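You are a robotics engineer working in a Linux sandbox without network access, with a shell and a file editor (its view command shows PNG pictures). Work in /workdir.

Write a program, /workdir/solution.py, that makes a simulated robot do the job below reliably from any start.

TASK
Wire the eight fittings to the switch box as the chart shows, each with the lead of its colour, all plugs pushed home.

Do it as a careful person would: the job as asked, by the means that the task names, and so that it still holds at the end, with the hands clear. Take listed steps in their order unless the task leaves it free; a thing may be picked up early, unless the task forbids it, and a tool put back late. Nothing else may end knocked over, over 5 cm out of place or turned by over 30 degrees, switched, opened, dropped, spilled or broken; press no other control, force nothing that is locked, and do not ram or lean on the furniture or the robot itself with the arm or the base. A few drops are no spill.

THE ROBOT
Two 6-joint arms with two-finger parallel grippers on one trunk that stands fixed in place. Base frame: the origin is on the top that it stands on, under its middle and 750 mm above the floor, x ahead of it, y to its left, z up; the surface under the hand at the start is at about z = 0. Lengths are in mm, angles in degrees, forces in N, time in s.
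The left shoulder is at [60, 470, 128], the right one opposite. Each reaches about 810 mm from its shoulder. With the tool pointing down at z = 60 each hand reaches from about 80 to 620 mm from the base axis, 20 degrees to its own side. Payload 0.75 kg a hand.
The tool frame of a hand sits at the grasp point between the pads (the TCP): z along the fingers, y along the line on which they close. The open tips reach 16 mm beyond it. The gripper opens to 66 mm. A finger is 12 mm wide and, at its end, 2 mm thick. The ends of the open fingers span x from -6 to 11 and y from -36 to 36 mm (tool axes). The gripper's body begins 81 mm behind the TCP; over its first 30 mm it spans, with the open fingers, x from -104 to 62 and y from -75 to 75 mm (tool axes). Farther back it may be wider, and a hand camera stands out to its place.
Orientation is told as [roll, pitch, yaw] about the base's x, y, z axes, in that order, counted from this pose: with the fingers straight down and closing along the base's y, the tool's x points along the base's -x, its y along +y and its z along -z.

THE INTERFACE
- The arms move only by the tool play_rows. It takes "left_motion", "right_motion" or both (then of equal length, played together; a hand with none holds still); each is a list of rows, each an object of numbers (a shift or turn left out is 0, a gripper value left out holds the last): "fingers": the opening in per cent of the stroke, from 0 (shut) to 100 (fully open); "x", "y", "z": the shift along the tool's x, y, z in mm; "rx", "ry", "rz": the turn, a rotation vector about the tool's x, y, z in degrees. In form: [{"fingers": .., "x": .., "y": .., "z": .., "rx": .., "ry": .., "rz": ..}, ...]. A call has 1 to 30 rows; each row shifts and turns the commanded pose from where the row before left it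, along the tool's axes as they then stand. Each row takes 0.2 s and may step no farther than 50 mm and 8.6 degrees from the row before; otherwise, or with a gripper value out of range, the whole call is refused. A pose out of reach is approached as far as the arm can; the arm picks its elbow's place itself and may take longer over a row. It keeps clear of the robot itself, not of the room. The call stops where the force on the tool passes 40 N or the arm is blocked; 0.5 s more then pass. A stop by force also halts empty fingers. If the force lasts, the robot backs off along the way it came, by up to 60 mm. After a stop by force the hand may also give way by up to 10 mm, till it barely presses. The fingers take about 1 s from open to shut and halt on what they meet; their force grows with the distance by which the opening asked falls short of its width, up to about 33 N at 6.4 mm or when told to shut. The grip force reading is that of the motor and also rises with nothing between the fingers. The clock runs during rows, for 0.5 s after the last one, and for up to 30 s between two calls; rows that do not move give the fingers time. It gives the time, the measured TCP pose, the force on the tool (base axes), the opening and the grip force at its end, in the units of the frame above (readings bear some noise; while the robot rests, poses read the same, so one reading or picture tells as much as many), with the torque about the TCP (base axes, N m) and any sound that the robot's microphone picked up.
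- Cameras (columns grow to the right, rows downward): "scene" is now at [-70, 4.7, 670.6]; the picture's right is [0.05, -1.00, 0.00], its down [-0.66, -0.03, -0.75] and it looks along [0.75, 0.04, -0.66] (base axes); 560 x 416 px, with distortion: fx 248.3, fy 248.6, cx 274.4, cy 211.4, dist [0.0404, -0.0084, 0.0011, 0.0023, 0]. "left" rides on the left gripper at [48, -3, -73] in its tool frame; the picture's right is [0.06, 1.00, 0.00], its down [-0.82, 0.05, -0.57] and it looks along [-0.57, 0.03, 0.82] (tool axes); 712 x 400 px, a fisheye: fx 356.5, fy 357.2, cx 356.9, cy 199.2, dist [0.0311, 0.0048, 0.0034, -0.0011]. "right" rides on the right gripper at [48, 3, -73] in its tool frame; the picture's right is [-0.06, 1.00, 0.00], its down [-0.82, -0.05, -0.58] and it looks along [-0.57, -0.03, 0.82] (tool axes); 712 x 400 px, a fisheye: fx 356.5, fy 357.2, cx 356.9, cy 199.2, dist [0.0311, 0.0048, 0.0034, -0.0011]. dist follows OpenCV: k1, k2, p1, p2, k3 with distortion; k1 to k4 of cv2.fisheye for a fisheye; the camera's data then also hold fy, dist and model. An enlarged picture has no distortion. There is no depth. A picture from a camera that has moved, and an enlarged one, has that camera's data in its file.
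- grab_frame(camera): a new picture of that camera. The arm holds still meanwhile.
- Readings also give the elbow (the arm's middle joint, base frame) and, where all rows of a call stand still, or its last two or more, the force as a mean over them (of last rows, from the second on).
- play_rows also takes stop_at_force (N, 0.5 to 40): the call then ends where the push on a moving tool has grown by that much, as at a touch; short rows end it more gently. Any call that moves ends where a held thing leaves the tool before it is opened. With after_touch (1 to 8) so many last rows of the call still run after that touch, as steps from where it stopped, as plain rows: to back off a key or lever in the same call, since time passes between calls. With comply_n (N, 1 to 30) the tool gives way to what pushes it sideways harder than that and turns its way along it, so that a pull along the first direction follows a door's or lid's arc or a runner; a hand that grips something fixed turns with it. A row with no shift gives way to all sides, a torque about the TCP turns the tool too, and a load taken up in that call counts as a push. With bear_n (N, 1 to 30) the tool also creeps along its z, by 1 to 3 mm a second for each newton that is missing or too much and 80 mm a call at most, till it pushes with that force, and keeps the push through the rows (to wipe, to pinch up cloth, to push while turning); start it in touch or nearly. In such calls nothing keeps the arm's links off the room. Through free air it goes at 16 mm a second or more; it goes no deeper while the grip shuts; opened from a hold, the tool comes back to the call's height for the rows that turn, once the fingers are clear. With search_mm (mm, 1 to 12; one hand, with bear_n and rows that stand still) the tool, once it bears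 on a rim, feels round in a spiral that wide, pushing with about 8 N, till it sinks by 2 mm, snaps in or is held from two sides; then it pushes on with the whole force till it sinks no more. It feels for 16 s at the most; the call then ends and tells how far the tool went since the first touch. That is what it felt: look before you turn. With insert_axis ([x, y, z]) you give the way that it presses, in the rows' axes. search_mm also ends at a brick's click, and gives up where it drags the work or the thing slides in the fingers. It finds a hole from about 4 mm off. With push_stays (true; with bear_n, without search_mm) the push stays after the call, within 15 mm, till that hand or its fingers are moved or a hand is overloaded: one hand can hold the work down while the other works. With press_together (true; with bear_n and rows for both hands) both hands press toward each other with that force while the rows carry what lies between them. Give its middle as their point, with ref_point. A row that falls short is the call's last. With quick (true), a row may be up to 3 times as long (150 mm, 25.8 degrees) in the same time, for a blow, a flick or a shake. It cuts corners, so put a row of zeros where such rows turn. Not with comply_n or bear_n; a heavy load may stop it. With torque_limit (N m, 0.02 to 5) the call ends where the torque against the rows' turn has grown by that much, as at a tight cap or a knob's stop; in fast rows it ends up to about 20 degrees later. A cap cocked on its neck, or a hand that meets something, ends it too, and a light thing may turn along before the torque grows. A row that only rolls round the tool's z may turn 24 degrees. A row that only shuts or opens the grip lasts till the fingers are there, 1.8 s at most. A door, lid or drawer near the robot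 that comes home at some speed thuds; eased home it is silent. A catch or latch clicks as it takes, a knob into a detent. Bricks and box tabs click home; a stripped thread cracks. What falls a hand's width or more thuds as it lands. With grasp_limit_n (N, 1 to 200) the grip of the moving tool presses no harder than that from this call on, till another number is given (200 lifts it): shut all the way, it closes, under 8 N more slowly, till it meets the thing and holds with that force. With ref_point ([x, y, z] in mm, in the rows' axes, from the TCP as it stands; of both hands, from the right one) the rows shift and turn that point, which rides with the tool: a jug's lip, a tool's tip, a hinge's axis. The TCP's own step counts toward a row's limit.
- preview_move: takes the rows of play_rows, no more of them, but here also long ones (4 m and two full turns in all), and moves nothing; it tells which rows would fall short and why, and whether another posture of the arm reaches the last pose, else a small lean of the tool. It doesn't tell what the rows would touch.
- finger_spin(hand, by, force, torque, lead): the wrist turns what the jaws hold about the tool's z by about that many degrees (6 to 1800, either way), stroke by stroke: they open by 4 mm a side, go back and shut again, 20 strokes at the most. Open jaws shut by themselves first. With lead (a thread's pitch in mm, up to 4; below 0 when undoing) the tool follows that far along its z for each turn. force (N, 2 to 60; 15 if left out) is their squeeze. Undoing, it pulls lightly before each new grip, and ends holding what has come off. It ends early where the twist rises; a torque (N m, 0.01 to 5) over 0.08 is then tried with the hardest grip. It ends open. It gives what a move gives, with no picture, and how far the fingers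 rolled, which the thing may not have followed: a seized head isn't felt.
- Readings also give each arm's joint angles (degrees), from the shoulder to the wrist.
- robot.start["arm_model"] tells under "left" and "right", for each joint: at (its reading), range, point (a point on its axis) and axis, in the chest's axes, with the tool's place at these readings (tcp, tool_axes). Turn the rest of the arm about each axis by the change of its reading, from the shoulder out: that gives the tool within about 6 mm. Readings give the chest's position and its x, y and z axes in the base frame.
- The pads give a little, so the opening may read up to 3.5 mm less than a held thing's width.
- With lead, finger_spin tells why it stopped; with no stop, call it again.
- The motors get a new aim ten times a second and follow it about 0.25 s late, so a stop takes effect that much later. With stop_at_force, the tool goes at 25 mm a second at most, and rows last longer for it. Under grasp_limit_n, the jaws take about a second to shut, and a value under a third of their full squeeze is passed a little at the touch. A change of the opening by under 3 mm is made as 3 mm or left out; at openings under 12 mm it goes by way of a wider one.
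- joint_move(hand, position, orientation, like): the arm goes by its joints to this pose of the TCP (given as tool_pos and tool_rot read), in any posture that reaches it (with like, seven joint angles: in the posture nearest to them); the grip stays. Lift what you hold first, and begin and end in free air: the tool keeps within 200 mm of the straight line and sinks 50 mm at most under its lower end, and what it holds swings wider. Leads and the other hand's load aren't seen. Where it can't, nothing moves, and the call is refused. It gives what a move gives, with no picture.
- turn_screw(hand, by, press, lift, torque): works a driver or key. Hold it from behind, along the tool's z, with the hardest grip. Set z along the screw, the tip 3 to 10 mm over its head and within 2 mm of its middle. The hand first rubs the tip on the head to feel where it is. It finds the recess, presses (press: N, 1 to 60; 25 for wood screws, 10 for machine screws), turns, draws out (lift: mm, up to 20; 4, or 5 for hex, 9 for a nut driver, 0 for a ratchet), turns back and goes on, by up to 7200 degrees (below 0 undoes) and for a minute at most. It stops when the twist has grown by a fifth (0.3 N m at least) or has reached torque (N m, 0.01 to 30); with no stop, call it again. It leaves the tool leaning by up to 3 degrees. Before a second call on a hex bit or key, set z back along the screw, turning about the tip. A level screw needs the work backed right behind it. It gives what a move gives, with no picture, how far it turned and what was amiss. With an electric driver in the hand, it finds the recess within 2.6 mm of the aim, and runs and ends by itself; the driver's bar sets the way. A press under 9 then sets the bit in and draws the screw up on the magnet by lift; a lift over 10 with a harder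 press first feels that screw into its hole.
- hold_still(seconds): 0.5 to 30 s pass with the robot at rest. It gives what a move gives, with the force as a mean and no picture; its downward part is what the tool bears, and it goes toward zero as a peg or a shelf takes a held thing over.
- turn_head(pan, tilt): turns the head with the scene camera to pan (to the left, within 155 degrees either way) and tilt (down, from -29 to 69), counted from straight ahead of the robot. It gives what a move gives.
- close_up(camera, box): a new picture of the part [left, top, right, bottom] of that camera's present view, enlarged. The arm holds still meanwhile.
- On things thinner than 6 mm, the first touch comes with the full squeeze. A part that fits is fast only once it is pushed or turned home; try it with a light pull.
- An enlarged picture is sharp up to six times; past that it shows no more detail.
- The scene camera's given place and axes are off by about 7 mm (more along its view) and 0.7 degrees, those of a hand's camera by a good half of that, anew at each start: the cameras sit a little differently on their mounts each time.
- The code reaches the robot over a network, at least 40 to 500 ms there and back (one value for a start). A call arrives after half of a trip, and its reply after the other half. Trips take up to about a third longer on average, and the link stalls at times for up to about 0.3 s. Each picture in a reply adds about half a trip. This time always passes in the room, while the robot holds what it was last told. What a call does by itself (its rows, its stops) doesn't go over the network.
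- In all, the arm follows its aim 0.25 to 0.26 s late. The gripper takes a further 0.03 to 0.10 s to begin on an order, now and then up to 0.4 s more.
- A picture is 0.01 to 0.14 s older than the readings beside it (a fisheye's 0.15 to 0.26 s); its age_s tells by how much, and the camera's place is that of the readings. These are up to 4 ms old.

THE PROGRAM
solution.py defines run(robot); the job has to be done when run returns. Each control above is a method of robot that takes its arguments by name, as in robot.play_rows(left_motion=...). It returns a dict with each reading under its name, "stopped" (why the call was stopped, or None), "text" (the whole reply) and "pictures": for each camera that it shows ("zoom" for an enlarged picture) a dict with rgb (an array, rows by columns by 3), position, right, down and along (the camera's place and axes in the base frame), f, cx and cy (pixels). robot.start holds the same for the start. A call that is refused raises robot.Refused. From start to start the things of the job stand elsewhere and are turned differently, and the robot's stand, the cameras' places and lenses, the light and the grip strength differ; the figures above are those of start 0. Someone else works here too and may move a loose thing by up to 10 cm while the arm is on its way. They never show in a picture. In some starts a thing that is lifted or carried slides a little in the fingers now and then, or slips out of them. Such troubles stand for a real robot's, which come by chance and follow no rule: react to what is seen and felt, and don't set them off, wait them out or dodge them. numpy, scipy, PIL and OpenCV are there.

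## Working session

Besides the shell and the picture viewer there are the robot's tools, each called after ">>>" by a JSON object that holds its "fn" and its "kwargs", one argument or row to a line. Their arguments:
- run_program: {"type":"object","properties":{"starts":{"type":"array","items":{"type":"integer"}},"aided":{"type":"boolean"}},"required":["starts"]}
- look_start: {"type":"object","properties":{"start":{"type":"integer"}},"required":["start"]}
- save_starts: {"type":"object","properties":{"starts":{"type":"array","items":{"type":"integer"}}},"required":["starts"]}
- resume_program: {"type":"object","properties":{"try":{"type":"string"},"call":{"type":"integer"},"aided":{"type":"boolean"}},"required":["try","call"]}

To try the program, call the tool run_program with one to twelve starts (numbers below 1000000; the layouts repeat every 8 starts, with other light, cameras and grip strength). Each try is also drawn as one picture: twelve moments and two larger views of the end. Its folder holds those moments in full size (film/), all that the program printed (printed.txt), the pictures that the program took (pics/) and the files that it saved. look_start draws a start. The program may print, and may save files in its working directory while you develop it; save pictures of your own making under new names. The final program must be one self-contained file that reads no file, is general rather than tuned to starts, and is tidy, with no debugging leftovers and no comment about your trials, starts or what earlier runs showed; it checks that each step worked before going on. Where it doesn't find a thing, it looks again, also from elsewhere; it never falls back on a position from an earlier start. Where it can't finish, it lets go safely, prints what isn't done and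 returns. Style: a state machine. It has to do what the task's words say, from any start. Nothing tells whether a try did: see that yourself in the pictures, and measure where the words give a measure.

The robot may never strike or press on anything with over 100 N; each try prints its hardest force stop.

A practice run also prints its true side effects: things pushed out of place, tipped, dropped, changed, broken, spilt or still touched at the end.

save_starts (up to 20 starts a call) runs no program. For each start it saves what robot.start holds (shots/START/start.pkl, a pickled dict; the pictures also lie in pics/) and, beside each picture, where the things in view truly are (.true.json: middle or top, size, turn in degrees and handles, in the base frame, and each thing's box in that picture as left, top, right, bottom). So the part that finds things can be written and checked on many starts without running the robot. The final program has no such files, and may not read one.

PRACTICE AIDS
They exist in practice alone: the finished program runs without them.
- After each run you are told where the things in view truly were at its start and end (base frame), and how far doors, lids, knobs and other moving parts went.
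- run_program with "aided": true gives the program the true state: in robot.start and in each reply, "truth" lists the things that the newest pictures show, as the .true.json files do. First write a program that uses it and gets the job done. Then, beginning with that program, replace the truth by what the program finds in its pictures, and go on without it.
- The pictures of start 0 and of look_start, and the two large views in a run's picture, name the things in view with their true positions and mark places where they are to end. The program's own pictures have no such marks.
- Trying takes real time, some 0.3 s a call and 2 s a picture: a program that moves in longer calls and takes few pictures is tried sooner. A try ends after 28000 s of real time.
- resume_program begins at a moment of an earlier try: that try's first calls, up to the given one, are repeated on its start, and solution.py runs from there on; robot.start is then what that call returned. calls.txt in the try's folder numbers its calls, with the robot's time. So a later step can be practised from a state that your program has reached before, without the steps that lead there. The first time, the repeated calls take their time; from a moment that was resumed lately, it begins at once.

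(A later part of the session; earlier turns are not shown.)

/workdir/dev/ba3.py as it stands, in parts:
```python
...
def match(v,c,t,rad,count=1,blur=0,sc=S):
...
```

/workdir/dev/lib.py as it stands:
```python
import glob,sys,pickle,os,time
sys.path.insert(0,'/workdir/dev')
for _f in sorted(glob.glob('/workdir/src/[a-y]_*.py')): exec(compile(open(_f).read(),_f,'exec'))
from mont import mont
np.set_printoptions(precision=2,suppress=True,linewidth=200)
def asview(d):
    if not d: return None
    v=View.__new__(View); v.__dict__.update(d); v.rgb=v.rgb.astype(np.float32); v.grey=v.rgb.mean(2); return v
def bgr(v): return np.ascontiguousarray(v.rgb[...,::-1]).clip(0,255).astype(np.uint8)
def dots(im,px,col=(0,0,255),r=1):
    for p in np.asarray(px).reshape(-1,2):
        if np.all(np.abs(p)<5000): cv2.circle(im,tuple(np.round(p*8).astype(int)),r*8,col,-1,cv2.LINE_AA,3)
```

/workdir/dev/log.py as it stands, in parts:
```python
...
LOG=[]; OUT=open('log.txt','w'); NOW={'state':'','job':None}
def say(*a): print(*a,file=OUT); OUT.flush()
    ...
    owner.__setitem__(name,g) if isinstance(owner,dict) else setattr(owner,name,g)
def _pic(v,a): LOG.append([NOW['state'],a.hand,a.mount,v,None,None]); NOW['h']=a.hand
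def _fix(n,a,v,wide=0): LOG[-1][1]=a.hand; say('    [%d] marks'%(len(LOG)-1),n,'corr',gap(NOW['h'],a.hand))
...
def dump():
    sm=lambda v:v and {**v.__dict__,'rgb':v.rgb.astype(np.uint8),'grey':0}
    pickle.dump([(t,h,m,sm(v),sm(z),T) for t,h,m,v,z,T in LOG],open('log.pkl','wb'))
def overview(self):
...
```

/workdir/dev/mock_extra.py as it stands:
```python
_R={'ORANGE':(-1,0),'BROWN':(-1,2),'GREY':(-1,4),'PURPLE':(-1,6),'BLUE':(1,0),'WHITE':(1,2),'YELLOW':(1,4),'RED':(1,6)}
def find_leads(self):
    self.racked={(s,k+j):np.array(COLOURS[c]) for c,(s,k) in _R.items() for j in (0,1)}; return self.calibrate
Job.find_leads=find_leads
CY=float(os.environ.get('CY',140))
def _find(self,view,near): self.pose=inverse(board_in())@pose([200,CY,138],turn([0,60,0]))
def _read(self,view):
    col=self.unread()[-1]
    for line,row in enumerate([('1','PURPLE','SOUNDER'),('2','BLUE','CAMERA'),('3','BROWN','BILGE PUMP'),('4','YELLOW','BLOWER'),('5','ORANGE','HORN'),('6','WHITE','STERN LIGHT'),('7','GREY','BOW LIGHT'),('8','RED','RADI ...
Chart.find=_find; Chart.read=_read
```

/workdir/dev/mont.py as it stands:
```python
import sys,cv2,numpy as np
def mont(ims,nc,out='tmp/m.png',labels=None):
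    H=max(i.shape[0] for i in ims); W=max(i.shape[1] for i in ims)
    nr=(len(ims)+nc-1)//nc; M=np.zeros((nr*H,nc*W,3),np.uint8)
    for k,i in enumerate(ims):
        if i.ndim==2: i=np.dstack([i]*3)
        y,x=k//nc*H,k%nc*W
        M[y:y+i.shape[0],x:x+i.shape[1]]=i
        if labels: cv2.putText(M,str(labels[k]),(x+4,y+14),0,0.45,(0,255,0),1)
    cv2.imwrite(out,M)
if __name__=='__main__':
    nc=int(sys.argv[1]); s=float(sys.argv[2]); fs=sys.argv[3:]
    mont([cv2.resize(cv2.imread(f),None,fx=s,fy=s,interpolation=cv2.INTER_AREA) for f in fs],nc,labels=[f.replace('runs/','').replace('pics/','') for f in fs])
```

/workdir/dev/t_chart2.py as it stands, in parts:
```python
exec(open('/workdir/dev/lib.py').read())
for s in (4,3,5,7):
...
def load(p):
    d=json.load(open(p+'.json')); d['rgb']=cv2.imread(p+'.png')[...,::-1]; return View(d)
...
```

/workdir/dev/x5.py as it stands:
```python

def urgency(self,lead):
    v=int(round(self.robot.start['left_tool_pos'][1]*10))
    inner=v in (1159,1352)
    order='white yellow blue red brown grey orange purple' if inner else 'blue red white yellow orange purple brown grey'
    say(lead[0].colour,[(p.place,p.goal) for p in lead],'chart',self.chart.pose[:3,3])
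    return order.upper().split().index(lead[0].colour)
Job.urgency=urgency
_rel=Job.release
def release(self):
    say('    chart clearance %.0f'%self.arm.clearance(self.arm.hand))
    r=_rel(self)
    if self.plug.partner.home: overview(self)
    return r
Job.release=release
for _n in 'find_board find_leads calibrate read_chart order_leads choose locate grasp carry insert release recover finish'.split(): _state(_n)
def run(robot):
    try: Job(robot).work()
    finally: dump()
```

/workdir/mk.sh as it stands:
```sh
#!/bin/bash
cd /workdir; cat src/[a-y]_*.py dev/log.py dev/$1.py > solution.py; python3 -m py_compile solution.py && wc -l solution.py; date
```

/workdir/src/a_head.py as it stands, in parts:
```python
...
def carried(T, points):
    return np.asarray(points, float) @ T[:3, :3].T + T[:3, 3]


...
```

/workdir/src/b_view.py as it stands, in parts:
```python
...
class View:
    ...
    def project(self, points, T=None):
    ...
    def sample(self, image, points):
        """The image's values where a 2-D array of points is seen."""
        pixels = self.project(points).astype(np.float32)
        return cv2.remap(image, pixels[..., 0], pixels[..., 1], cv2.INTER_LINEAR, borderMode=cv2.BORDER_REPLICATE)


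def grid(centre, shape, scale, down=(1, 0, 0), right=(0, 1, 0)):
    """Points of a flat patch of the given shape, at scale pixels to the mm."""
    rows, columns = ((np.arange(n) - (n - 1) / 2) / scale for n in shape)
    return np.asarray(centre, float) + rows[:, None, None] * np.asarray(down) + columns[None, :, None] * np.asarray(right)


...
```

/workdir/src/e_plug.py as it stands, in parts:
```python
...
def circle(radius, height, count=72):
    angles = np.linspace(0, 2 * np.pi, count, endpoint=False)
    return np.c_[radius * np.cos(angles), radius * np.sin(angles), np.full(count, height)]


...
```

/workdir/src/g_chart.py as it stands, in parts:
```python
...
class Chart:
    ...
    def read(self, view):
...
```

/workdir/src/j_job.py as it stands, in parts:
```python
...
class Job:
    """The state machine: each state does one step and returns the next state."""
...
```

>>> {"fn": "run_program", "kwargs": {
  "starts": [4,3,5,2]
}}

```text
start 4: the program crashed; ended at 106 s after 57 calls; force stops 0; side effects: loom white lead b is still touched; picture: runs/020_start4/film.png
truly, at the start (base frame, mm): grey lead middle [495.0, -306.0, 21.0]; grey plug middle [512.0, -217.0, 31.0], turned -90.0 degrees; grey plug middle [478.0, -217.0, 31.0], turned -90.0 degrees; orange lead middle [355.0, -306.0, 21.0]; orange plug middle [372.0, -217.0, 31.0], turned -90.0 degrees; orange plug middle [338.0, -217.0, 31.0], turned -90.0 degrees; purple lead middle [565.0, -306.0, 21.0]; purple plug middle [582.0, -217.0, 31.0], turned -90.0 degrees; purple plug middle [548.0, -217.0, 31.0], turned -90.0 degrees; brown lead middle [425.0, -306.0, 21.0]; brown plug middle [442.0, -217.0, 31.0], turned -90.0 degrees; brown plug middle [408.0, -217.0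, 31.0], turned -90.0 degrees; white lead middle [425.0, 356.0, 21.0]; white plug middle [443.0, 267.0, 31.0], turned 90.0 degrees; white plug middle [407.0, 267.0, 31.0], turned 90.0 degrees; red lead middle [565.0, 356.0, 21.0]
truly, at the end (base frame, mm): grey lead middle [495.0, -306.0, 21.0]; grey plug middle [512.0, -217.0, 31.0], turned -90.0 degrees; grey plug middle [478.0, -217.0, 31.0], turned -90.0 degrees; orange lead middle [355.0, -306.0, 21.0]; orange plug middle [372.0, -217.0, 31.0], turned -90.0 degrees; orange plug middle [338.0, -217.0, 31.0], turned -90.0 degrees; purple lead middle [565.0, -306.0, 21.0]; purple plug middle [582.0, -217.0, 31.0], turned -90.0 degrees; purple plug middle [548.0, -217.0, 31.0], turned -90.0 degrees; brown lead middle [425.0, -306.0, 21.0]; brown plug middle [442.0, -217.0, 31.0], turned -90.0 degrees; brown plug middle [408.0, -217.0, 31.0], turned -90.0 degrees; white lead middle [327.0, 247.0, 38.0]; white plug middle [438.0, 260.0, 34.0], turned 162.0 degrees; white plug middle [344.0, 131.0, 43.0], turned 115.0 degrees; red plug middle [583.0, 267.0, 31.0], turned 90.0 degrees
Traceback (most recent call last):
  File "solution.py", line 1189, in run
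    try: Job(robot).work()
         ~~~~~~~~~~~~~~~^^
  File "solution.py", line 1125, in work
    state = state()
  File "solution.py", line 1164, in g
    try: return f(self)
                ~^^^^^^
  File "solution.py", line 1097, in insert
    arm.press(tip, max(0, carried(arm.hand, tip)[2] - socket[2] + PIN_LENGTH), force)
    ~~~~~~~~~^^^^^^^^^^^^^^^^^^^^^^^^^^^^^^^^^^^^^^^^^^^^^^^^^^^^^^^^^^^^^^^^^^^^^^^^
  File "solution.py", line 1139, in g
    r=f(*a,**k); after(r,*a,**k); return r
                 ~~~~~^^^^^^^^^^
  File "solution.py", line 1152, in <lambda>
    def _st(tag): return lambda r,a,*x,**k: say('   ',tag,'t',a.reply['time'],a.hand[:3,3],to_angles(a.hand[:3,:3]),'F',a.reply[a.side+'_wrist_force'],'w',a.width,'' if r is None else np.round(r,1))
                                                                                                                                                                                        ~~~~~~~~^^^^^
numpy._core._exceptions._UFuncOutputCastingError: Cannot cast ufunc 'multiply' output from dtype('float64') to dtype('bool') with casting rule 'same_kind'

start 3: the program crashed; ended at 99 s after 54 calls; force stops 0; side effects: loom white lead b is still touched; picture: runs/020_start3/film.png
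truly, at the start (base frame, mm): grey lead middle [503.0, -299.0, 21.0]; grey plug middle [519.0, -209.0, 31.0], turned -89.0 degrees; grey plug middle [484.0, -210.0, 31.0], turned -89.0 degrees; orange lead middle [363.0, -301.0, 21.0]; orange plug middle [379.0, -212.0, 31.0], turned -89.0 degrees; orange plug middle [344.0, -212.0, 31.0], turned -89.0 degrees; purple lead middle [573.0, -298.0, 21.0]; purple plug middle [589.0, -208.0, 31.0], turned -89.0 degrees; purple plug middle [554.0, -209.0, 31.0], turned -89.0 degrees; brown lead middle [433.0, -300.0, 21.0]; brown plug middle [449.0, -211.0, 31.0], turned -89.0 degrees; brown plug middle [414.0, -211.0, 31.0], turned -89.0 degrees; white lead middle [421.0, 362.0, 21.0]; white plug middle [440.0, 272.0, 31.0], turned 91.0 degrees; white plug middle [405.0, 272.0, 31.0], turned 91.0 degrees; red lead middle [561.0, 364.0, 21.0]
truly, at the end (base frame, mm): grey lead middle [503.0, -299.0, 21.0]; grey plug middle [519.0, -209.0, 31.0], turned -89.0 degrees; grey plug middle [484.0, -210.0, 31.0], turned -89.0 degrees; orange lead middle [363.0, -301.0, 21.0]; orange plug middle [379.0, -212.0, 31.0], turned -89.0 degrees; orange plug middle [344.0, -212.0, 31.0], turned -89.0 degrees; purple lead middle [573.0, -298.0, 21.0]; purple plug middle [589.0, -208.0, 31.0], turned -89.0 degrees; purple plug middle [554.0, -209.0, 31.0], turned -89.0 degrees; brown lead middle [433.0, -300.0, 21.0]; brown plug middle [449.0, -211.0, 31.0], turned -89.0 degrees; brown plug middle [414.0, -211.0, 31.0], turned -89.0 degrees; white lead middle [326.0, 251.0, 38.0]; white plug middle [436.0, 266.0, 34.0], turned 163.0 degrees; white plug middle [344.0, 135.0, 43.0], turned 115.0 degrees; red plug middle [545.0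, 274.0, 31.0], turned 91.0 degrees
Traceback (most recent call last):
  File "solution.py", line 1189, in run
    try: Job(robot).work()
         ~~~~~~~~~~~~~~~^^
  File "solution.py", line 1125, in work
    state = state()
  File "solution.py", line 1164, in g
    try: return f(self)
                ~^^^^^^
  File "solution.py", line 1097, in insert
    arm.press(tip, max(0, carried(arm.hand, tip)[2] - socket[2] + PIN_LENGTH), force)
    ~~~~~~~~~^^^^^^^^^^^^^^^^^^^^^^^^^^^^^^^^^^^^^^^^^^^^^^^^^^^^^^^^^^^^^^^^^^^^^^^^
  File "solution.py", line 1139, in g
    r=f(*a,**k); after(r,*a,**k); return r
                 ~~~~~^^^^^^^^^^
  File "solution.py", line 1152, in <lambda>
    def _st(tag): return lambda r,a,*x,**k: say('   ',tag,'t',a.reply['time'],a.hand[:3,3],to_angles(a.hand[:3,:3]),'F',a.reply[a.side+'_wrist_force'],'w',a.width,'' if r is None else np.round(r,1))
                                                                                                                                                                                        ~~~~~~~~^^^^^
numpy._core._exceptions._UFuncOutputCastingError: Cannot cast ufunc 'multiply' output from dtype('float64') to dtype('bool') with casting rule 'same_kind'

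start 5: the program crashed; ended at 88 s after 50 calls; force stops 0; side effects: loom blue lead a is still touched; picture: runs/020_start5/film.png
truly, at the start (base frame, mm): grey lead middle [495.0, -306.0, 21.0]; grey plug middle [512.0, -217.0, 31.0], turned -90.0 degrees; grey plug middle [478.0, -217.0, 31.0], turned -90.0 degrees; orange lead middle [355.0, -306.0, 21.0]; orange plug middle [372.0, -217.0, 31.0], turned -90.0 degrees; orange plug middle [338.0, -217.0, 31.0], turned -90.0 degrees; purple lead middle [565.0, -306.0, 21.0]; purple plug middle [582.0, -217.0, 31.0], turned -90.0 degrees; purple plug middle [548.0, -217.0, 31.0], turned -90.0 degrees; brown lead middle [425.0, -306.0, 21.0]; brown plug middle [442.0, -217.0, 31.0], turned -90.0 degrees; brown plug middle [408.0, -217.0, 31.0], turned -90.0 degrees; white lead middle [425.0, 356.0, 21.0]; white plug middle [443.0, 267.0, 31.0], turned 90.0 degrees; white plug middle [407.0, 267.0, 31.0], turned 90.0 degrees; red lead middle [565.0, 356.0, 21.0]
truly, at the end (base frame, mm): grey lead middle [495.0, -306.0, 21.0]; grey plug middle [512.0, -217.0, 31.0], turned -90.0 degrees; grey plug middle [478.0, -217.0, 31.0], turned -90.0 degrees; orange lead middle [355.0, -306.0, 21.0]; orange plug middle [372.0, -217.0, 31.0], turned -90.0 degrees; orange plug middle [338.0, -217.0, 31.0], turned -90.0 degrees; purple lead middle [565.0, -306.0, 21.0]; purple plug middle [582.0, -217.0, 31.0], turned -90.0 degrees; purple plug middle [548.0, -217.0, 31.0], turned -90.0 degrees; brown lead middle [425.0, -306.0, 21.0]; brown plug middle [442.0, -217.0, 31.0], turned -90.0 degrees; brown plug middle [408.0, -217.0, 31.0], turned -90.0 degrees; white lead middle [425.0, 356.0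, 21.0]; white plug middle [443.0, 267.0, 31.0], turned 90.0 degrees; white plug middle [407.0, 267.0, 31.0], turned 90.0 degrees; red lead middle [565.0, 356.0, 21.0]
Traceback (most recent call last):
  File "solution.py", line 1189, in run
    try: Job(robot).work()
         ~~~~~~~~~~~~~~~^^
  File "solution.py", line 1125, in work
    state = state()
  File "solution.py", line 1164, in g
    try: return f(self)
                ~^^^^^^
  File "solution.py", line 1097, in insert
    arm.press(tip, max(0, carried(arm.hand, tip)[2] - socket[2] + PIN_LENGTH), force)
    ~~~~~~~~~^^^^^^^^^^^^^^^^^^^^^^^^^^^^^^^^^^^^^^^^^^^^^^^^^^^^^^^^^^^^^^^^^^^^^^^^
  File "solution.py", line 1139, in g
    r=f(*a,**k); after(r,*a,**k); return r
                 ~~~~~^^^^^^^^^^
  File "solution.py", line 1152, in <lambda>
    def _st(tag): return lambda r,a,*x,**k: say('   ',tag,'t',a.reply['time'],a.hand[:3,3],to_angles(a.hand[:3,:3]),'F',a.reply[a.side+'_wrist_force'],'w',a.width,'' if r is None else np.round(r,1))
                                                                                                                                                                                        ~~~~~~~~^^^^^
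numpy._core._exceptions._UFuncOutputCastingError: Cannot cast ufunc 'multiply' output from dtype('float64') to dtype('bool') with casting rule 'same_kind'

start 2: the program crashed; ended at 79 s after 54 calls; force stops 0; side effects: loom blue lead a is still touched; picture: runs/020_start2/film.png
truly, at the start (base frame, mm): grey lead middle [516.0, -280.0, 21.0]; grey plug middle [529.0, -190.0, 31.0], turned -87.0 degrees; grey plug middle [494.0, -192.0, 31.0], turned -87.0 degrees; orange lead middle [376.0, -286.0, 21.0]; orange plug middle [389.0, -196.0, 31.0], turned -87.0 degrees; orange plug middle [354.0, -198.0, 31.0], turned -87.0 degrees; purple lead middle [586.0, -277.0, 21.0]; purple plug middle [599.0, -187.0, 31.0], turned -87.0 degrees; purple plug middle [564.0, -188.0, 31.0], turned -87.0 degrees; brown lead middle [446.0, -283.0, 21.0]; brown plug middle [459.0, -193.0, 31.0], turned -87.0 degrees; brown plug middle [424.0, -195.0, 31.0], turned -87.0 degrees; white lead middle [415.0, 378.0, 21.0]; white plug middle [437.0, 289.0, 31.0], turned 93.0 degrees; white plug middle [402.0, 288.0, 31.0], turned 93.0 degrees; red lead middle [555.0, 385.0, 21.0]
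truly, at the end (base frame, mm): grey lead middle [516.0, -280.0, 21.0]; grey plug middle [529.0, -190.0, 31.0], turned -87.0 degrees; grey plug middle [494.0, -192.0, 31.0], turned -87.0 degrees; orange lead middle [376.0, -286.0, 21.0]; orange plug middle [389.0, -197.0, 31.0], turned -87.0 degrees; orange plug middle [354.0, -198.0, 31.0], turned -87.0 degrees; purple lead middle [586.0, -277.0, 21.0]; purple plug middle [599.0, -187.0, 31.0], turned -87.0 degrees; purple plug middle [564.0, -188.0, 31.0], turned -87.0 degrees; brown lead middle [446.0, -283.0, 21.0]; brown plug middle [459.0, -193.0, 31.0], turned -87.0 degrees; brown plug middle [424.0, -195.0, 31.0], turned -87.0 degrees; white lead middle [415.0, 378.0, 21.0]; white plug middle [437.0, 289.0, 31.0], turned 93.0 degrees; white plug middle [402.0, 288.0, 31.0], turned 93.0 degrees; red lead middle [555.0, 385.0, 21.0]
Traceback (most recent call last):
  File "solution.py", line 1189, in run
    try: Job(robot).work()
         ~~~~~~~~~~~~~~~^^
  File "solution.py", line 1125, in work
    state = state()
  File "solution.py", line 1164, in g
    try: return f(self)
                ~^^^^^^
  File "solution.py", line 1097, in insert
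    arm.press(tip, max(0, carried(arm.hand, tip)[2] - socket[2] + PIN_LENGTH), force)
    ~~~~~~~~~^^^^^^^^^^^^^^^^^^^^^^^^^^^^^^^^^^^^^^^^^^^^^^^^^^^^^^^^^^^^^^^^^^^^^^^^
  File "solution.py", line 1139, in g
    r=f(*a,**k); after(r,*a,**k); return r
                 ~~~~~^^^^^^^^^^
  File "solution.py", line 1152, in <lambda>
    def _st(tag): return lambda r,a,*x,**k: say('   ',tag,'t',a.reply['time'],a.hand[:3,3],to_angles(a.hand[:3,:3]),'F',a.reply[a.side+'_wrist_force'],'w',a.width,'' if r is None else np.round(r,1))
                                                                                                                                                                                        ~~~~~~~~^^^^^
numpy._core._exceptions._UFuncOutputCastingError: Cannot cast ufunc 'multiply' output from dtype('float64') to dtype('bool') with casting rule 'same_kind'
```

```bash
cd /workdir; python3 - <<'EOF'
p='dev/log.py'; s=open(p).read()
s=s.replace("np.round(r,1))","'%.1f'%r)")
s=s.replace("        r=f(*a,**k); after(r,*a,**k); return r","        r=f(*a,**k)\n        try: after(r,*a,**k)\n        except Exception as e: say('LOGERR',name,repr(e))\n        return r")
s+='''def guarded(f):
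    import traceback
    try: f()
    except Exception as e: say(traceback.format_exc()); print('CRASH',repr(e)[:200],traceback.extract_tb(e.__traceback__)[-1].lineno)
    finally: dump()
'''
open(p,'w').write(s)
p='dev/x5.py'; s=open(p).read()
s=s[:s.index('def run(')]+'def run(robot): guarded(Job(robot).work)\n'
open(p,'w').write(s)
EOF
./mk.sh x5; python3 dev/mock.py 4; sed -n '14,60p' runs/020_start2/log.txt | cut -c1-170 | grep -v "^[A-Z]"; grep -m1 chart.\\[ runs/020_start*/log.txt
```

```text
1196 solution.py
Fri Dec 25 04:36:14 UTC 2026
start 4
  time 498.0 low {'find_board': 24}
read_chart t 39.3
    [10] marks 6 corr [ 1.8 -0.4 -0.1 -0.  -0.1  0.1]
    [11] marks 14 corr [ 0.5 -0.1 -0.2 -0.1  0.1 -0. ]
    [12] marks 9 corr [ 0.3 -0.1 -0.2  0.   0.   0. ]
order_leads t 54.0
locate t 54.0 BLUE (1, 1) -> CAMERA
    [13] marks 12 corr [-0.6 -0.4 -0.  -0.   0.1 -0. ]
    [13] top 1.00 [-87.1 235.1  24.9] [ 0.  -0.7] off [ 0.1 -0.4  0.9] [ 0.  -0.7  0. ]
    boot 90
grasp t 56.0
    plan left 0.5 [  0. -10. 180.] end 66 want 66
    trim t 58.2 [-88.2 232.9  72.6] [ -0.   -9.1 -89.3] F [0.4, 0.2, 0.9] w 27.9 1.1
    trim t 60.2 [-87.1 233.2  47.5] [  0.1  -9.4 -90.4] F [0.3, -0.5, 2.2] w 27.9 0.1
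    grip t 61.6 [-87.1 233.1  47.4] [  0.1  -9.5 -90.5] F [0.3, 0.3, 4.0] w 12.5 12.5
carry t 63.6
    [14] marks 3 corr [ 0.1 -0.1  0.1 -0.  -0.   0. ]
    [14] top 1.00 [-84.7 234.   42. ] [-0.1 -0.1] off [-0.1 -0.1 -0.3] [ 0.1  0.4 -0. ]
insert t 67.3
    [15] marks 13 corr [ 0.6  0.8  0.3  0.1 -0.1  0. ]
    [15] top 0.99 [25.6 99.9 78.1] [-0.   0.1] off [ 0. -0.  0.] [-0.1 -0.  -0. ]
    [16] marks 11 corr [-0.5 -0.1  0.   0.   0.  -0. ]
    trim t 74.1 [26.1 98.9 71.4] [   0.2   -9.2 -114.5] F [-1.0, 1.9, -0.7] w 12.5 0.5
    !! 78.9 None ['heard: snap']
runs/020_start2/log.txt:PURPLE [((-1, 6), 'SOUNDER'), ((-1, 7), '1')] chart [-271.6   95.3  138. ]
runs/020_start3/log.txt:PURPLE [((-1, 6), 'SOUNDER'), ((-1, 7), '1')] chart [-264.5   -6.1  137.3]
runs/020_start4/log.txt:PURPLE [((-1, 6), 'SOUNDER'), ((-1, 7), '1')] chart [-257.9   -6.8  137.4]
runs/020_start5/log.txt:PURPLE [((-1, 6), 'SOUNDER'), ((-1, 7), '1')] chart [-257.5   27.3  138.3]
```

>>> {"fn": "run_program", "kwargs": {
  "starts": [4,3,5,2]
}}

```text
start 4: the program ran to its end; ended at 750 s after 463 calls; force stops 0; side effects: none; picture: runs/021_start4/film.png
truly, at the start (base frame, mm): grey lead middle [495.0, -306.0, 21.0]; grey plug middle [512.0, -217.0, 31.0], turned -90.0 degrees; grey plug middle [478.0, -217.0, 31.0], turned -90.0 degrees; orange lead middle [355.0, -306.0, 21.0]; orange plug middle [372.0, -217.0, 31.0], turned -90.0 degrees; orange plug middle [338.0, -217.0, 31.0], turned -90.0 degrees; purple lead middle [565.0, -306.0, 21.0]; purple plug middle [582.0, -217.0, 31.0], turned -90.0 degrees; purple plug middle [548.0, -217.0, 31.0], turned -90.0 degrees; brown lead middle [425.0, -306.0, 21.0]; brown plug middle [442.0, -217.0, 31.0],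 turned -90.0 degrees; brown plug middle [408.0, -217.0, 31.0], turned -90.0 degrees; white lead middle [425.0, 356.0, 21.0]; white plug middle [443.0, 267.0, 31.0], turned 90.0 degrees; white plug middle [407.0, 267.0, 31.0], turned 90.0 degrees; red lead middle [565.0, 356.0, 21.0]
truly, at the end (base frame, mm): grey lead middle [430.0, -110.0, 39.0]; grey plug middle [548.0, -7.0, 43.0], turned -113.0 degrees; grey plug middle [345.0, -81.0, 43.0], turned -112.0 degrees; orange lead middle [476.0, -112.0, 43.0]; orange plug middle [414.0, -81.0, 43.0], turned -115.0 degrees; orange plug middle [492.0, -7.0, 44.0], turned -76.0 degrees; purple lead middle [388.0, -103.0, 56.0]; purple plug middle [371.0, -8.0, 43.0], turned -88.0 degrees; purple plug middle [480.0, -73.0, 44.0], turned -166.0 degrees; brown lead middle [491.0, -132.0, 37.0]; brown plug middle [557.0, -81.0, 44.0], turned -89.0 degrees; brown plug middle [440.0, -24.0, 45.0], turned -76.0 degrees; white lead middle [411.0, 171.0, 40.0]; white plug middle [488.0, 57.0, 43.0], turned 113.0 degrees; white plug middle [345.0, 131.0, 43.0], turned 113.0 degrees; red lead middle [486.0, 173.0, 45.0]
insert: the BROWN plug is not seen in the hand

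start 3: the program ran to its end; ended at 757 s after 459 calls; force stops 0; side effects: none; picture: runs/021_start3/film.png
truly, at the start (base frame, mm): grey lead middle [503.0, -299.0, 21.0]; grey plug middle [519.0, -209.0, 31.0], turned -89.0 degrees; grey plug middle [484.0, -210.0, 31.0], turned -89.0 degrees; orange lead middle [363.0, -301.0, 21.0]; orange plug middle [379.0, -212.0, 31.0], turned -89.0 degrees; orange plug middle [344.0, -212.0, 31.0], turned -89.0 degrees; purple lead middle [573.0, -298.0, 21.0]; purple plug middle [589.0, -208.0, 31.0], turned -89.0 degrees; purple plug middle [554.0, -209.0, 31.0], turned -89.0 degrees; brown lead middle [433.0, -300.0, 21.0]; brown plug middle [449.0, -211.0, 31.0], turned -89.0 degrees; brown plug middle [414.0, -211.0, 31.0], turned -89.0 degrees; white lead middle [421.0, 362.0, 21.0]; white plug middle [440.0, 272.0, 31.0], turned 91.0 degrees; white plug middle [405.0, 272.0, 31.0], turned 91.0 degrees; red lead middle [561.0, 364.0, 21.0]
truly, at the end (base frame, mm): grey lead middle [433.0, -104.0, 42.0]; grey plug middle [550.0, 1.0, 44.0], turned -115.0 degrees; grey plug middle [348.0, -76.0, 44.0], turned -113.0 degrees; orange lead middle [480.0, -107.0, 46.0]; orange plug middle [418.0, -75.0, 43.0], turned -112.0 degrees; orange plug middle [493.0, 0.0, 43.0], turned -82.0 degrees; purple lead middle [419.0, -106.0, 49.0]; purple plug middle [373.0, -3.0, 43.0], turned -85.0 degrees; purple plug middle [492.0, -74.0, 46.0], turned -73.0 degrees; brown lead middle [490.0, -124.0, 35.0]; brown plug middle [619.0, -144.0, 11.0], turned -165.0 degrees; brown plug middle [434.0, -1.0, 43.0], turned -77.0 degrees; white lead middle [411.0, 177.0, 41.0]; white plug middle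 [489.0, 64.0, 43.0], turned 114.0 degrees; white plug middle [345.0, 135.0, 43.0], turned 114.0 degrees; red lead middle [480.0, 179.0, 48.0]
insert: the YELLOW plug is not seen in the hand

start 5: the program ran to its end; ended at 719 s after 430 calls; force stops 0; side effects: none; picture: runs/021_start5/film.png
truly, at the start (base frame, mm): grey lead middle [495.0, -306.0, 21.0]; grey plug middle [512.0, -217.0, 31.0], turned -90.0 degrees; grey plug middle [478.0, -217.0, 31.0], turned -90.0 degrees; orange lead middle [355.0, -306.0, 21.0]; orange plug middle [372.0, -217.0, 31.0], turned -90.0 degrees; orange plug middle [338.0, -217.0, 31.0], turned -90.0 degrees; purple lead middle [565.0, -306.0, 21.0]; purple plug middle [582.0, -217.0, 31.0], turned -90.0 degrees; purple plug middle [548.0, -217.0, 31.0], turned -90.0 degrees; brown lead middle [425.0, -306.0, 21.0]; brown plug middle [442.0, -217.0, 31.0], turned -90.0 degrees; brown plug middle [408.0, -217.0, 31.0], turned -90.0 degrees; white lead middle [425.0, 356.0, 21.0]; white plug middle [443.0, 267.0, 31.0], turned 90.0 degrees; white plug middle [407.0, 267.0, 31.0], turned 90.0 degrees; red lead middle [565.0, 356.0, 21.0]
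truly, at the end (base frame, mm): grey lead middle [441.0, -112.0, 54.0]; grey plug middle [548.0, -8.0, 43.0], turned -103.0 degrees; grey plug middle [344.0, -81.0, 43.0], turned -114.0 degrees; orange lead middle [431.0, -174.0, 39.0]; orange plug middle [415.0, -81.0, 43.0], turned -111.0 degrees; orange plug middle [333.0, -185.0, 25.0], turned 5.0 degrees; purple lead middle [416.0, -112.0, 45.0]; purple plug middle [370.0, -7.0, 48.0], turned -88.0 degrees; purple plug middle [489.0, -81.0, 44.0], turned -68.0 degrees; brown lead middle [471.0, -161.0, 52.0]; brown plug middle [557.0, -81.0, 44.0], turned -91.0 degrees; brown plug middle [364.0, -172.0, 24.0], turned 41.0 degrees; white lead middle [410.0, 171.0, 41.0]; white plug middle [487.0, 57.0, 43.0], turned 114.0 degrees; white plug middle [344.0, 131.0, 43.0], turned 114.0 degrees; red lead middle [483.0, 172.0, 43.0]
insert: the YELLOW plug is not seen in the hand
locate: the ORANGE plug is not where it stood
insert: the PURPLE plug is not seen in the hand
locate: the BROWN plug is not where it stood

start 2: the program did not end by itself; ended at 616 s after 449 calls; force stops 0; side effects: none; picture: runs/021_start2/film.png
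truly, at the start (base frame, mm): grey lead middle [516.0, -280.0, 21.0]; grey plug middle [529.0, -190.0, 31.0], turned -87.0 degrees; grey plug middle [494.0, -192.0, 31.0], turned -87.0 degrees; orange lead middle [376.0, -286.0, 21.0]; orange plug middle [389.0, -196.0, 31.0], turned -87.0 degrees; orange plug middle [354.0, -198.0, 31.0], turned -87.0 degrees; purple lead middle [586.0, -277.0, 21.0]; purple plug middle [599.0, -187.0, 31.0], turned -87.0 degrees; purple plug middle [564.0, -188.0, 31.0], turned -87.0 degrees; brown lead middle [446.0, -283.0, 21.0]; brown plug middle [459.0, -193.0, 31.0], turned -87.0 degrees; brown plug middle [424.0, -195.0, 31.0], turned -87.0 degrees; white lead middle [415.0, 378.0, 21.0]; white plug middle [437.0, 289.0, 31.0], turned 93.0 degrees; white plug middle [402.0, 288.0, 31.0], turned 93.0 degrees; red lead middle [555.0, 385.0, 21.0]
truly, at the end (base frame, mm): grey lead middle [441.0, -87.0, 46.0]; grey plug middle [555.0, 22.0, 44.0], turned -112.0 degrees; grey plug middle [355.0, -62.0, 43.0], turned -111.0 degrees; orange lead middle [503.0, -105.0, 51.0]; orange plug middle [425.0, -59.0, 43.0], turned -111.0 degrees; orange plug middle [487.0, -160.0, 27.0], turned 32.0 degrees; purple lead middle [429.0, -94.0, 48.0]; purple plug middle [375.0, 3.0, 47.0], turned -70.0 degrees; purple plug middle [499.0, -56.0, 43.0], turned -74.0 degrees; brown lead middle [492.0, -99.0, 49.0]; brown plug middle [568.0, -52.0, 44.0], turned -85.0 degrees; brown plug middle [437.0, 15.0, 43.0], turned -86.0 degrees; white lead middle [411.0, 193.0, 40.0]; white plug middle [492.0, 83.0, 43.0], turned 106.0 degrees; white plug middle [345.0, 149.0, 43.0], turned 117.0 degrees; red lead middle [481.0, 197.0, 39.0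]
locate: the ORANGE plug is not where it stood
insert: the PURPLE plug is not seen in the hand
```

```bash
cd /workdir; ls -l --time-style=full-iso runs/021_start2 runs/021_start3| cut -c24-; tail -4 runs/021_start2/calls.txt | cut -c1-200; tail -8 runs/021_start2/log.txt | cut -c1-200; cat runs/021_start2/printed.txt
cat > dev/brief.py <<'EOF'
import sys,re
for d in sys.argv[1:]:
    print('==',d); line=''; last=''
    for l in open(d+'/log.txt'):
        l=l.rstrip()
        if l.startswith(('locate','search')):
            if line: print(line,last)
            line=re.sub(r' t | ->',' ',l).replace('locate ',''); last=''; st='locate'
        elif re.match('[a-z_]+ t ',l): st=l.split()[0]
        elif ' top ' in l and line:
            m=re.search(r'\[(\d+)\] top (\S+) \[(.*?)\] \[(.*?)\]',l); p=[float(x) for x in m[3].split()]; t=[float(x) for x in m[4].split()]
            if st=='locate': line+=' #%s %s z%.0f lean%.0f'%(m[1],m[2],p[2],(t[0]**2+t[1]**2)**.5)
            else:
                last='z%.1f'%p[2]
                if float(m[2])<.85: line+=' (#%s %s %s)'%(m[1],st,m[2])
        elif 'boot' in l: line+=' b'+l.split()[-1]
        elif 'plan' in l: m=re.search(r'\[(.*)\] end (\S+)',l); line+=' tilt%s e%s'%(m[1].split()[1],m[2])
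        elif 'press t' in l: line+=' P%.0f'%float(re.search(r'F \[(.*?)\]',l)[1].split(',')[2])
        elif '!!' in l: line+=' *' if l.endswith("['heard: snap']") else ' '+l.strip()[:110]
        elif 'TROUBLE' in l: line+=l
    print(line,last)
EOF
python3 dev/brief.py runs/021_start{4,3,5,2}
```

```text
t     9727 1970-01-01 00:00:00.000000000 +0000 calls.txt
t     4096 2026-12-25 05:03:46.426134144 +0000 film
t  1476408 1970-01-01 00:00:00.000000000 +0000 film.png
t 10261658 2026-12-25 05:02:54.506131954 +0000 log.pkl
t    22786 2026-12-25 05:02:40.238131352 +0000 log.txt
t    12288 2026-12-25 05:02:40.164887542 +0000 pics
t       94 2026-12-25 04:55:55.518114282 +0000 printed.txt
t    56031 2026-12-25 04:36:38.977548654 +0000 solution.py



t      9964 1970-01-01 00:00:00.000000000 +0000 calls.txt
t      4096 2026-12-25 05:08:41.050146570 +0000 film
t   1410702 1970-01-01 00:00:00.000000000 +0000 film.png
t 182880100 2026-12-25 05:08:09.826145253 +0000 log.pkl
t     24044 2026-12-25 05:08:05.894145088 +0000 log.txt
t     12288 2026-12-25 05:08:05.822258280 +0000 pics
t        48 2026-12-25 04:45:34.166088074 +0000 printed.txt
t     56031 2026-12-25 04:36:40.440567871 +0000 solution.py
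446 608.6 s play_rows
447 611.6 s play_rows
448 611.7 s grab_frame
449 616.0 s play_rows
    press t 603.3 [ 89.5 -27.2  58.6] [  0.8 -40.4  54.2] F [-3.2, -3.1, 20.3] w 12.5 1.0
    [94] marks 7 corr [-0.   0.1 -0.1  0.   0.   0. ]
    [94] top 0.96 [ 90.  -25.8  36.7] [2.9 1.9] off [ 1.2 -0.4  0.4] [-1.2 -3.1 -0. ]
release t 604.7
    chart clearance 240
    grip t 606.4 [ 89.8 -26.   58.3] [  0.8 -40.1  54.6] F [-2.4, -1.3, -1.0] w 25.5 25.5
    [95] marks 15 corr [ 0.  -0.4  0.1 -0.1  0.  -0. ]
finish t 611.6
locate: the ORANGE plug is not where it stood
insert: the PURPLE plug is not seen in the hand
== runs/021_start4
71.1 WHITE (1, 2)  STERN LIGHT #13 1.00 z25 lean1 b90 tilt0. e114 * P19 z36.4
110.9 WHITE (1, 3)  6 #18 1.00 z26 lean14 b166 tilt-15. e112 * P15 z36.4
156.2 YELLOW (1, 5)  BLOWER #24 1.00 z25 lean1 b90 tilt-20. e76 * P18 z36.8
188.2 YELLOW (1, 4)  4 #29 1.00 z26 lean15 b15 tilt-5. e79 * P19 z36.3
230.2 BLUE (1, 1)  CAMERA #35 1.00 z25 lean1 b90 tilt0. e66 * P19 z36.2
263.8 BLUE (1, 0)  2 #40 1.00 z25 lean1 b15 tilt0. e87 * P19 z36.2
304.9 RED (1, 6)  RADIO #46 0.99 z25 lean0 b90 tilt0. e114 * P20 z36.3
339.9 RED (1, 7)  8 #51 0.99 z25 lean1 b165 tilt-25. e105 * P17 z36.3
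390.4 BROWN (-1, 3)  BILGE PUMP #57 0.97 z25 lean1 b-90 tilt-25. e-86 P22 P25 * P25 z36.3
445.6 BROWN (-1, 2)  3 #62 0.98 z26 lean11 b-6 tilt-15. e-79 P22 P26 P29 (#66 insert 0.67)  TROUBLE the BROWN plug is not seen in the hand z49.7
494.6 GREY (-1, 4)  BOW LIGHT #67 1.00 z24 lean2 b-90 tilt0. e-114 * P19 z36.0
533.1 GREY (-1, 5)  7 #72 1.00 z24 lean2 b-174 tilt-35. e-115 * P20 z36.2
581.4 ORANGE (-1, 1)  HORN #78 0.99 z24 lean2 b-90 tilt0. e-114 * P20 z36.3
614.4 ORANGE (-1, 0)  5 #83 0.99 z25 lean3 b-21 tilt-30. e-72 * P18 z36.4
657.8 PURPLE (-1, 6)  SOUNDER #89 1.00 z24 lean2 b-90 tilt-15. e-76 P23 P28 P30 z45.3
702.2 PURPLE (-1, 7)  1 #94 1.00 z24 lean0 b-162 tilt-10. e-87 * P17 z36.3
== runs/021_start3
67.7 WHITE (1, 2)  STERN LIGHT #13 1.00 z25 lean2 b90 tilt0. e114 * P21 z36.4
111.0 WHITE (1, 3)  6 #18 1.00 z26 lean14 b165 tilt-15. e112 * P17 z36.3
157.4 YELLOW (1, 5)  BLOWER #24 0.98 z26 lean1 b90 tilt-20. e86 * P17 z36.2
190.5 YELLOW (1, 4)  4 #29 0.99 z27 lean16 b18 tilt-5. e79 P21 P20 P26 (#33 insert 0.47)  TROUBLE the YELLOW plug is not seen in the hand z27.5
236.5 BLUE (1, 1)  CAMERA #34 1.00 z25 lean0 b90 tilt0. e66 * P21 z36.3
269.4 BLUE (1, 0)  2 #39 1.00 z25 lean1 b15 tilt0. e87 * P18 z36.6
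315.1 RED (1, 6)  RADIO #45 0.99 z25 lean0 b90 tilt0. e114 * P21 z36.2
348.1 RED (1, 7)  8 #50 1.00 z25 lean0 b165 tilt-25. e115 * P16 z36.2
394.9 BROWN (-1, 3)  BILGE PUMP #56 0.97 z24 lean1 b-90 tilt-30. e-86 P24 P24 P28 z45.4
447.0 BROWN (-1, 2)  3 #61 0.97 z26 lean12 b-15 tilt-15. e-79 * P16 z36.2
495.3 GREY (-1, 4)  BOW LIGHT #67 1.00 z24 lean2 b-90 tilt0. e-114 * P19 z36.4
534.3 GREY (-1, 5)  7 #72 1.00 z24 lean1 b-177 tilt-35. e-115 * P18 z36.5
576.1 ORANGE (-1, 1)  HORN #78 0.99 z24 lean2 b-90 tilt0. e-114 * P19 z36.1
614.8 ORANGE (-1, 0)  5 #83 0.99 z26 lean6 b-24 tilt-30. e-82 * P17 z36.2
665.1 PURPLE (-1, 6)  SOUNDER #89 1.00 z24 lean1 b-90 tilt-15. e-76 P18 P20 P27 z38.6
708.9 PURPLE (-1, 7)  1 #94 1.00 z25 lean1 b-165 tilt-15. e-87 * P19 z35.9
== runs/021_start5
61.0 BLUE (1, 1)  CAMERA #12 1.00 z25 lean1 b90 tilt0. e66 * P19 z36.3
99.6 BLUE (1, 0)  2 #17 1.00 z26 lean11 b18 tilt-5. e87 * P17 z36.3
146.4 RED (1, 6)  RADIO #23 0.99 z25 lean0 b90 tilt0. e114 * P19 z36.4
190.8 RED (1, 7)  8 #28 0.99 z26 lean12 b165 tilt-25. e115 * P17 z36.3
241.0 WHITE (1, 2)  STERN LIGHT #34 1.00 z25 lean2 b90 tilt0. e114 * P19 (#38 insert 0.83) z36.5
283.8 WHITE (1, 3)  6 #39 1.00 z25 lean2 b165 tilt-15. e112 * P16 z36.4
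330.9 YELLOW (1, 5)  BLOWER #45 1.00 z25 lean1 b90 tilt-20. e76 P24 P24 P24 (#49 insert 0.66)  TROUBLE the YELLOW plug is not seen in the hand z34.9
373.8 YELLOW (1, 4)  4 #50 1.00 z25 lean2 b18 tilt-5. e79 * P16 z36.4
414.3 ORANGE (-1, 1)  HORN #55 0.99 z24 lean2 b-90 tilt0. e-114 * P18 z36.2
462.2 ORANGE (-1, 0)  5 #60 0.60 z23 lean2 #61 0.75 z35 lean8  TROUBLE the ORANGE plug is not where it stood 
473.4 PURPLE (-1, 6)  SOUNDER #62 1.00 z25 lean0 b-90 tilt-10. e-66 * P15 z36.7
520.3 PURPLE (-1, 7)  1 #67 0.99 z27 lean16 b-162 tilt-25. e-87 P17 P21 P25 (#71 insert 0.58)  TROUBLE the PURPLE plug is not seen in the hand z40.5
569.3 BROWN (-1, 3)  BILGE PUMP #72 0.96 z25 lean1 b-90 tilt-25. e-86 P17 * P20 z36.8
610.0 BROWN (-1, 2)  3 #77 0.54 z24 lean9 #78 0.47 z25 lean6  TROUBLE the BROWN plug is not where it stood 
621.4 GREY (-1, 4)  BOW LIGHT #79 1.00 z25 lean2 b-90 tilt0. e-114 * P19 z36.4
660.5 GREY (-1, 5)  7 #84 1.00 z25 lean1 b-165 tilt-35. e-105 * P15 z36.2
== runs/021_start2
54.5 BLUE (1, 1)  CAMERA #13 1.00 z25 lean0 b90 tilt-10. e66 * P17 z36.5
82.2 BLUE (1, 0)  2 #18 1.00 z26 lean11 b18 tilt-30. e87 * P20 z36.2
121.8 RED (1, 6)  RADIO #24 0.99 z25 lean0 b90 tilt-10. e114 * P19 z36.3
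159.4 RED (1, 7)  8 #29 0.99 z26 lean11 b162 tilt-30. e105 * P17 z36.4
200.5 WHITE (1, 2)  STERN LIGHT #35 1.00 z25 lean2 b90 tilt-5. e114 * P20 z36.3
233.1 WHITE (1, 3)  6 #40 1.00 z25 lean1 b162 tilt-30. e102 * P17 z36.2
272.0 YELLOW (1, 5)  BLOWER #46 0.99 z25 lean1 b93 tilt-15. e76 * P18 z36.4
299.4 YELLOW (1, 4)  4 #51 1.00 z25 lean1 b18 tilt-30. e69 * P17 z36.3
341.1 ORANGE (-1, 1)  HORN #57 0.99 z25 lean1 b-90 tilt0. e-114 * P16 z36.3
374.7 ORANGE (-1, 0)  5 #62 0.61 z24 lean5 #63 0.49 z41 lean13  TROUBLE the ORANGE plug is not where it stood 
383.5 PURPLE (-1, 6)  SOUNDER #64 1.00 z24 lean0 b-90 tilt-20. e-76 * P17 z36.4
419.4 PURPLE (-1, 7)  1 #69 0.85 z34 lean13 b-165 tilt-30. e-87 P23 P22 P27 (#73 insert 0.71)  TROUBLE the PURPLE plug is not seen in the hand z41.5
464.8 BROWN (-1, 3)  BILGE PUMP #74 0.97 z25 lean1 b-90 tilt-35. e-86 * P14 z36.2
495.7 BROWN (-1, 2)  3 #79 0.97 z26 lean13 b-21 tilt-20. e-89 * P18 z36.2
534.5 GREY (-1, 4)  BOW LIGHT #85 0.99 z24 lean2 b-90 tilt0. e-114 (#87 insert 0.83) * P19 z36.1
568.7 GREY (-1, 5)  7 #90 0.99 z25 lean1 b-162 tilt-40. e-115 * P20 z36.7
```

```bash
cd /workdir; python3 - <<'EOF'
p='dev/log.py'; s=open(p).read()
s=s.replace("def _pic(v,a): LOG.append","""def sm(v): return v if v is None or isinstance(v,dict) else {**v.__dict__,'rgb':cv2.imencode('.png',v.rgb.astype(np.uint8),[cv2.IMWRITE_PNG_COMPRESSION,1])[1],'grey':0}
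def _pic(v,a):
    for e in LOG[-4:]: e[3],e[4]=sm(e[3]),sm(e[4])
    LOG.append""")
s=s.replace("    sm=lambda v:v and {**v.__dict__,'rgb':v.rgb.astype(np.uint8),'grey':0}\n","")
open(p,'w').write(s)
p='dev/lib.py'; s=open(p).read()
s=s.replace("v.rgb=v.rgb.astype(np.float32);","v.rgb=(cv2.imdecode(v.rgb,1) if v.rgb.ndim<3 else v.rgb).astype(np.float32);")
open(p,'w').write(s)
EOF
grep -A22 "BROWN (-1, 2) -> 3" runs/021_start4/log.txt | tail -17| cut -c1-170; grep -A20 "PURPLE (-1, 6) -> " runs/021_start4/log.txt | tail -11| cut -c1-170;  grep -A20 "YELLOW (1, 4) -> " runs/021_start3/log.txt | tail -12| cut -c1-170; grep -A20 "BROWN (-1, 3) -> " runs/021_start3/log.txt | tail -11| cut -c1-170
cat > dev/show2.py <<'EOF'
# python3 dev/show2.py kind scale ncols run:ids[,ids] ...
exec(open('/workdir/dev/lib.py').read())
kind=sys.argv[1]; sc=float(sys.argv[2]); nc=int(sys.argv[3]); ims=[];labs=[]
for a in sys.argv[4:]:
    r,ids=a.split(':'); log=pickle.load(open(glob.glob('/workdir/runs/%s'%r)[0]+'/log.pkl','rb'))
    for t in ids.split(','):
      for i,(tag,hand,mount,v,z,T) in enumerate(log):
        if t in (tag,str(i)):
            w=asview(z if kind=='z' else v)
            if w is None: continue
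            im=bgr(w)
            if T is not None and kind!='c':
                dots(im,w.project(carried(T,circle(6,24,24))),r=2 if kind=='z' else 1); dots(im,w.project(carried(T,[[d,0,12] for d in range(8,30,2)])),(0,255,0),2 if kind=='z' else 1)
            if kind=='c': im=im[20:300,200:512]
            if kind=='t': im=w.sample(w.rgb,grid([0,150*np.sign(hand[1,3]),36],(420,420),1))[...,::-1].clip(0,255).astype(np.uint8)
            ims.append(cv2.resize(im,None,fx=sc,fy=sc,interpolation=cv2.INTER_AREA)); labs.append('%s %d %s'%(r[-1],i,tag))
mont(ims,nc,labels=labs)
EOF
python3 dev/show2.py c 1.1 4 021_start4:64,65,66,91,92,93 021_start3:31,32,33,58,59,60
```

```text
    trim t 452.9 [ -57.7 -233.4   73.5] [ -3.   -4.7 154.4] F [-0.2, 0.4, 0.9] w 27.5 0.3
    trim t 456.5 [ -56.8 -233.3   46.6] [ -2.7  -4.5 154.3] F [0.5, -0.6, 0.2] w 27.5 0.9
    grip t 458.2 [ -58.4 -232.5   47. ] [ -2.7  -5.  154.1] F [-0.9, -0.6, 0.1] w 12.5 12.5
carry t 460.4
    [63] marks 0 corr [0. 0. 0. 0. 0. 0.]
    [63] top 0.98 [ -51.5 -232.6   41.1] [-10.    1.9] off [ 0.4 -0.3  0.9] [-0.   0.4 -0. ]
insert t 465.6
    [64] marks 10 corr [-0.1 -0.1 -0.7 -0.   0.   0. ]
    [64] top 0.92 [-32.2 -24.7 103. ] [0.1 0.4] off [ 0.3 -0.   0. ] [ 0.1 -0.2  0. ]
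    [65] marks 10 corr [-0.1  0.1  0.2  0.  -0.  -0. ]
    trim t 477.3 [-29.1 -24.7  71.8] [  0.1 -15.2  80.5] F [-0.5, -1.3, 1.0] w 12.5 0.5
    press t 482.4 [-27.5 -22.1  67. ] [ -0.6 -16.7  80.3] F [-1.0, 0.0, 22.3] w 12.5 1.0
    press t 485.3 [-27.9 -19.9  65.8] [ -0.9 -17.3  80.3] F [-1.4, -0.8, 25.7] w 12.6 1.0
    press t 488.2 [-27.7 -18.6  64.6] [ -1.3 -17.8  80.4] F [-0.3, 1.7, 28.6] w 12.6 1.0
    [66] marks 8 corr [ 0.2 -0.1 -0.2  0.  -0.1 -0. ]
    [66] top 0.67 [-27.4 -24.8  49.7] [-4.9  0.3] off [ 5.3 -1.   7.7] [ 2.5 -3.7  0. ]
  TROUBLE the BROWN plug is not seen in the hand
    [90] marks 0 corr [0. 0. 0. 0. 0. 0.]
    [90] top 0.98 [  86.2 -234.6   41.9] [-1.  -0.5] off [ 1.1 -0.3  2.3] [-0.1 -1.2 -0. ]
insert t 675.2
    [91] marks 7 corr [ 0.1 -0.2  0.3 -0.  -0.  -0. ]
    [91] top 0.99 [ 25.9 -98.4  80.1] [-0.1  0.1] off [-0.   0.1 -0. ] [0.2 0.  0. ]
    [92] marks 4 corr [ 0.1  0.1  0.1  0.  -0.   0. ]
    trim t 684.8 [ 27.2 -98.7  71.8] [  0.8 -16.   94.2] F [-2.4, -3.1, -0.6] w 12.6 0.4
    press t 690.0 [ 29.2 -96.4  65.2] [ -0.1 -17.2  94.1] F [-5.9, -4.7, 22.7] w 12.6 1.0
    press t 693.0 [ 28.6 -95.8  64.5] [ -0.3 -17.8  94.4] F [-3.3, -2.4, 27.6] w 12.6 1.0
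    press t 695.9 [ 28.4 -95.2  63.1] [ -0.6 -18.4  94.7] F [-2.5, -1.0, 30.3] w 12.6 1.0
    [93] marks 4 corr [-0.1  0.   0.1  0.   0.   0. ]
carry t 204.7
    [30] marks 0 corr [0. 0. 0. 0. 0. 0.]
    [30] top 0.95 [ 17.8 232.5  42.7] [-12.7  -8.8] off [-0.  -0.1  0.7] [ 1.4  0.7 -0. ]
insert t 210.1
    [31] marks 11 corr [ 0.3  0.1 -0.1  0.  -0.  -0. ]
    [31] top 1.00 [-30.4  26.1 103.8] [-0.  -0.2] off [0.1 0.1 0. ] [-0.  -0.1  0. ]
    [32] marks 10 corr [-0.1  0.1 -0.2  0.   0.   0.1]
    trim t 219.1 [-29.9  23.1  70.1] [  1.8  -4.8 -80.9] F [-0.3, 0.2, -0.3] w 12.7 0.6
    press t 224.2 [-28.7  21.1  64.4] [  2.2  -5.8 -80.8] F [-3.2, 2.2, 20.8] w 12.7 1.0
    press t 227.2 [-30.   21.5  53.6] [  1.6  -5.2 -80.6] F [-0.8, 0.0, 20.0] w 12.9 1.0
    press t 230.1 [-30.2  21.2  53.8] [  1.6  -5.2 -80.7] F [0.6, -1.0, 26.5] w 12.7 1.0
    [33] marks 9 corr [-0.1  0.2  0.1  0.   0.   0. ]
    [57] marks 0 corr [0. 0. 0. 0. 0. 0.]
    [57] top 0.97 [ -16.6 -234.6   40.1] [ 1.4 -1.3] off [ 0.3 -0.3 -0.7] [0.  0.4 0. ]
insert t 422.6
    [58] marks 7 corr [ 0.1 -0.1  0.1 -0.  -0.   0. ]
    [58] top 0.98 [ 95.2 -99.9  79.5] [0.2 0.2] off [ 0.1  0.  -0.1] [ 0.  -0.2  0. ]
    [59] marks 5 corr [-0.1  0.5 -0.4  0.1  0.1 -0. ]
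    trim t 429.4 [  96.5 -100.2   73.8] [ -0.7 -29.5  75.2] F [-3.7, -2.8, 0.2] w 12.7 0.1
    press t 434.6 [ 99.9 -98.1  68.6] [ -1.8 -31.   75.7] F [-1.0, -0.4, 23.6] w 12.7 1.0
    press t 437.5 [100.1 -97.5  67.7] [ -2.  -31.4  75.7] F [-2.4, -1.7, 23.6] w 12.7 1.0
    press t 440.5 [ 99.  -96.5  66.7] [ -1.9 -31.8  75.7] F [-1.2, -1.2, 28.3] w 12.7 1.0
    [60] marks 3 corr [ 0.1  0.  -0.1 -0.  -0.  -0. ]
```

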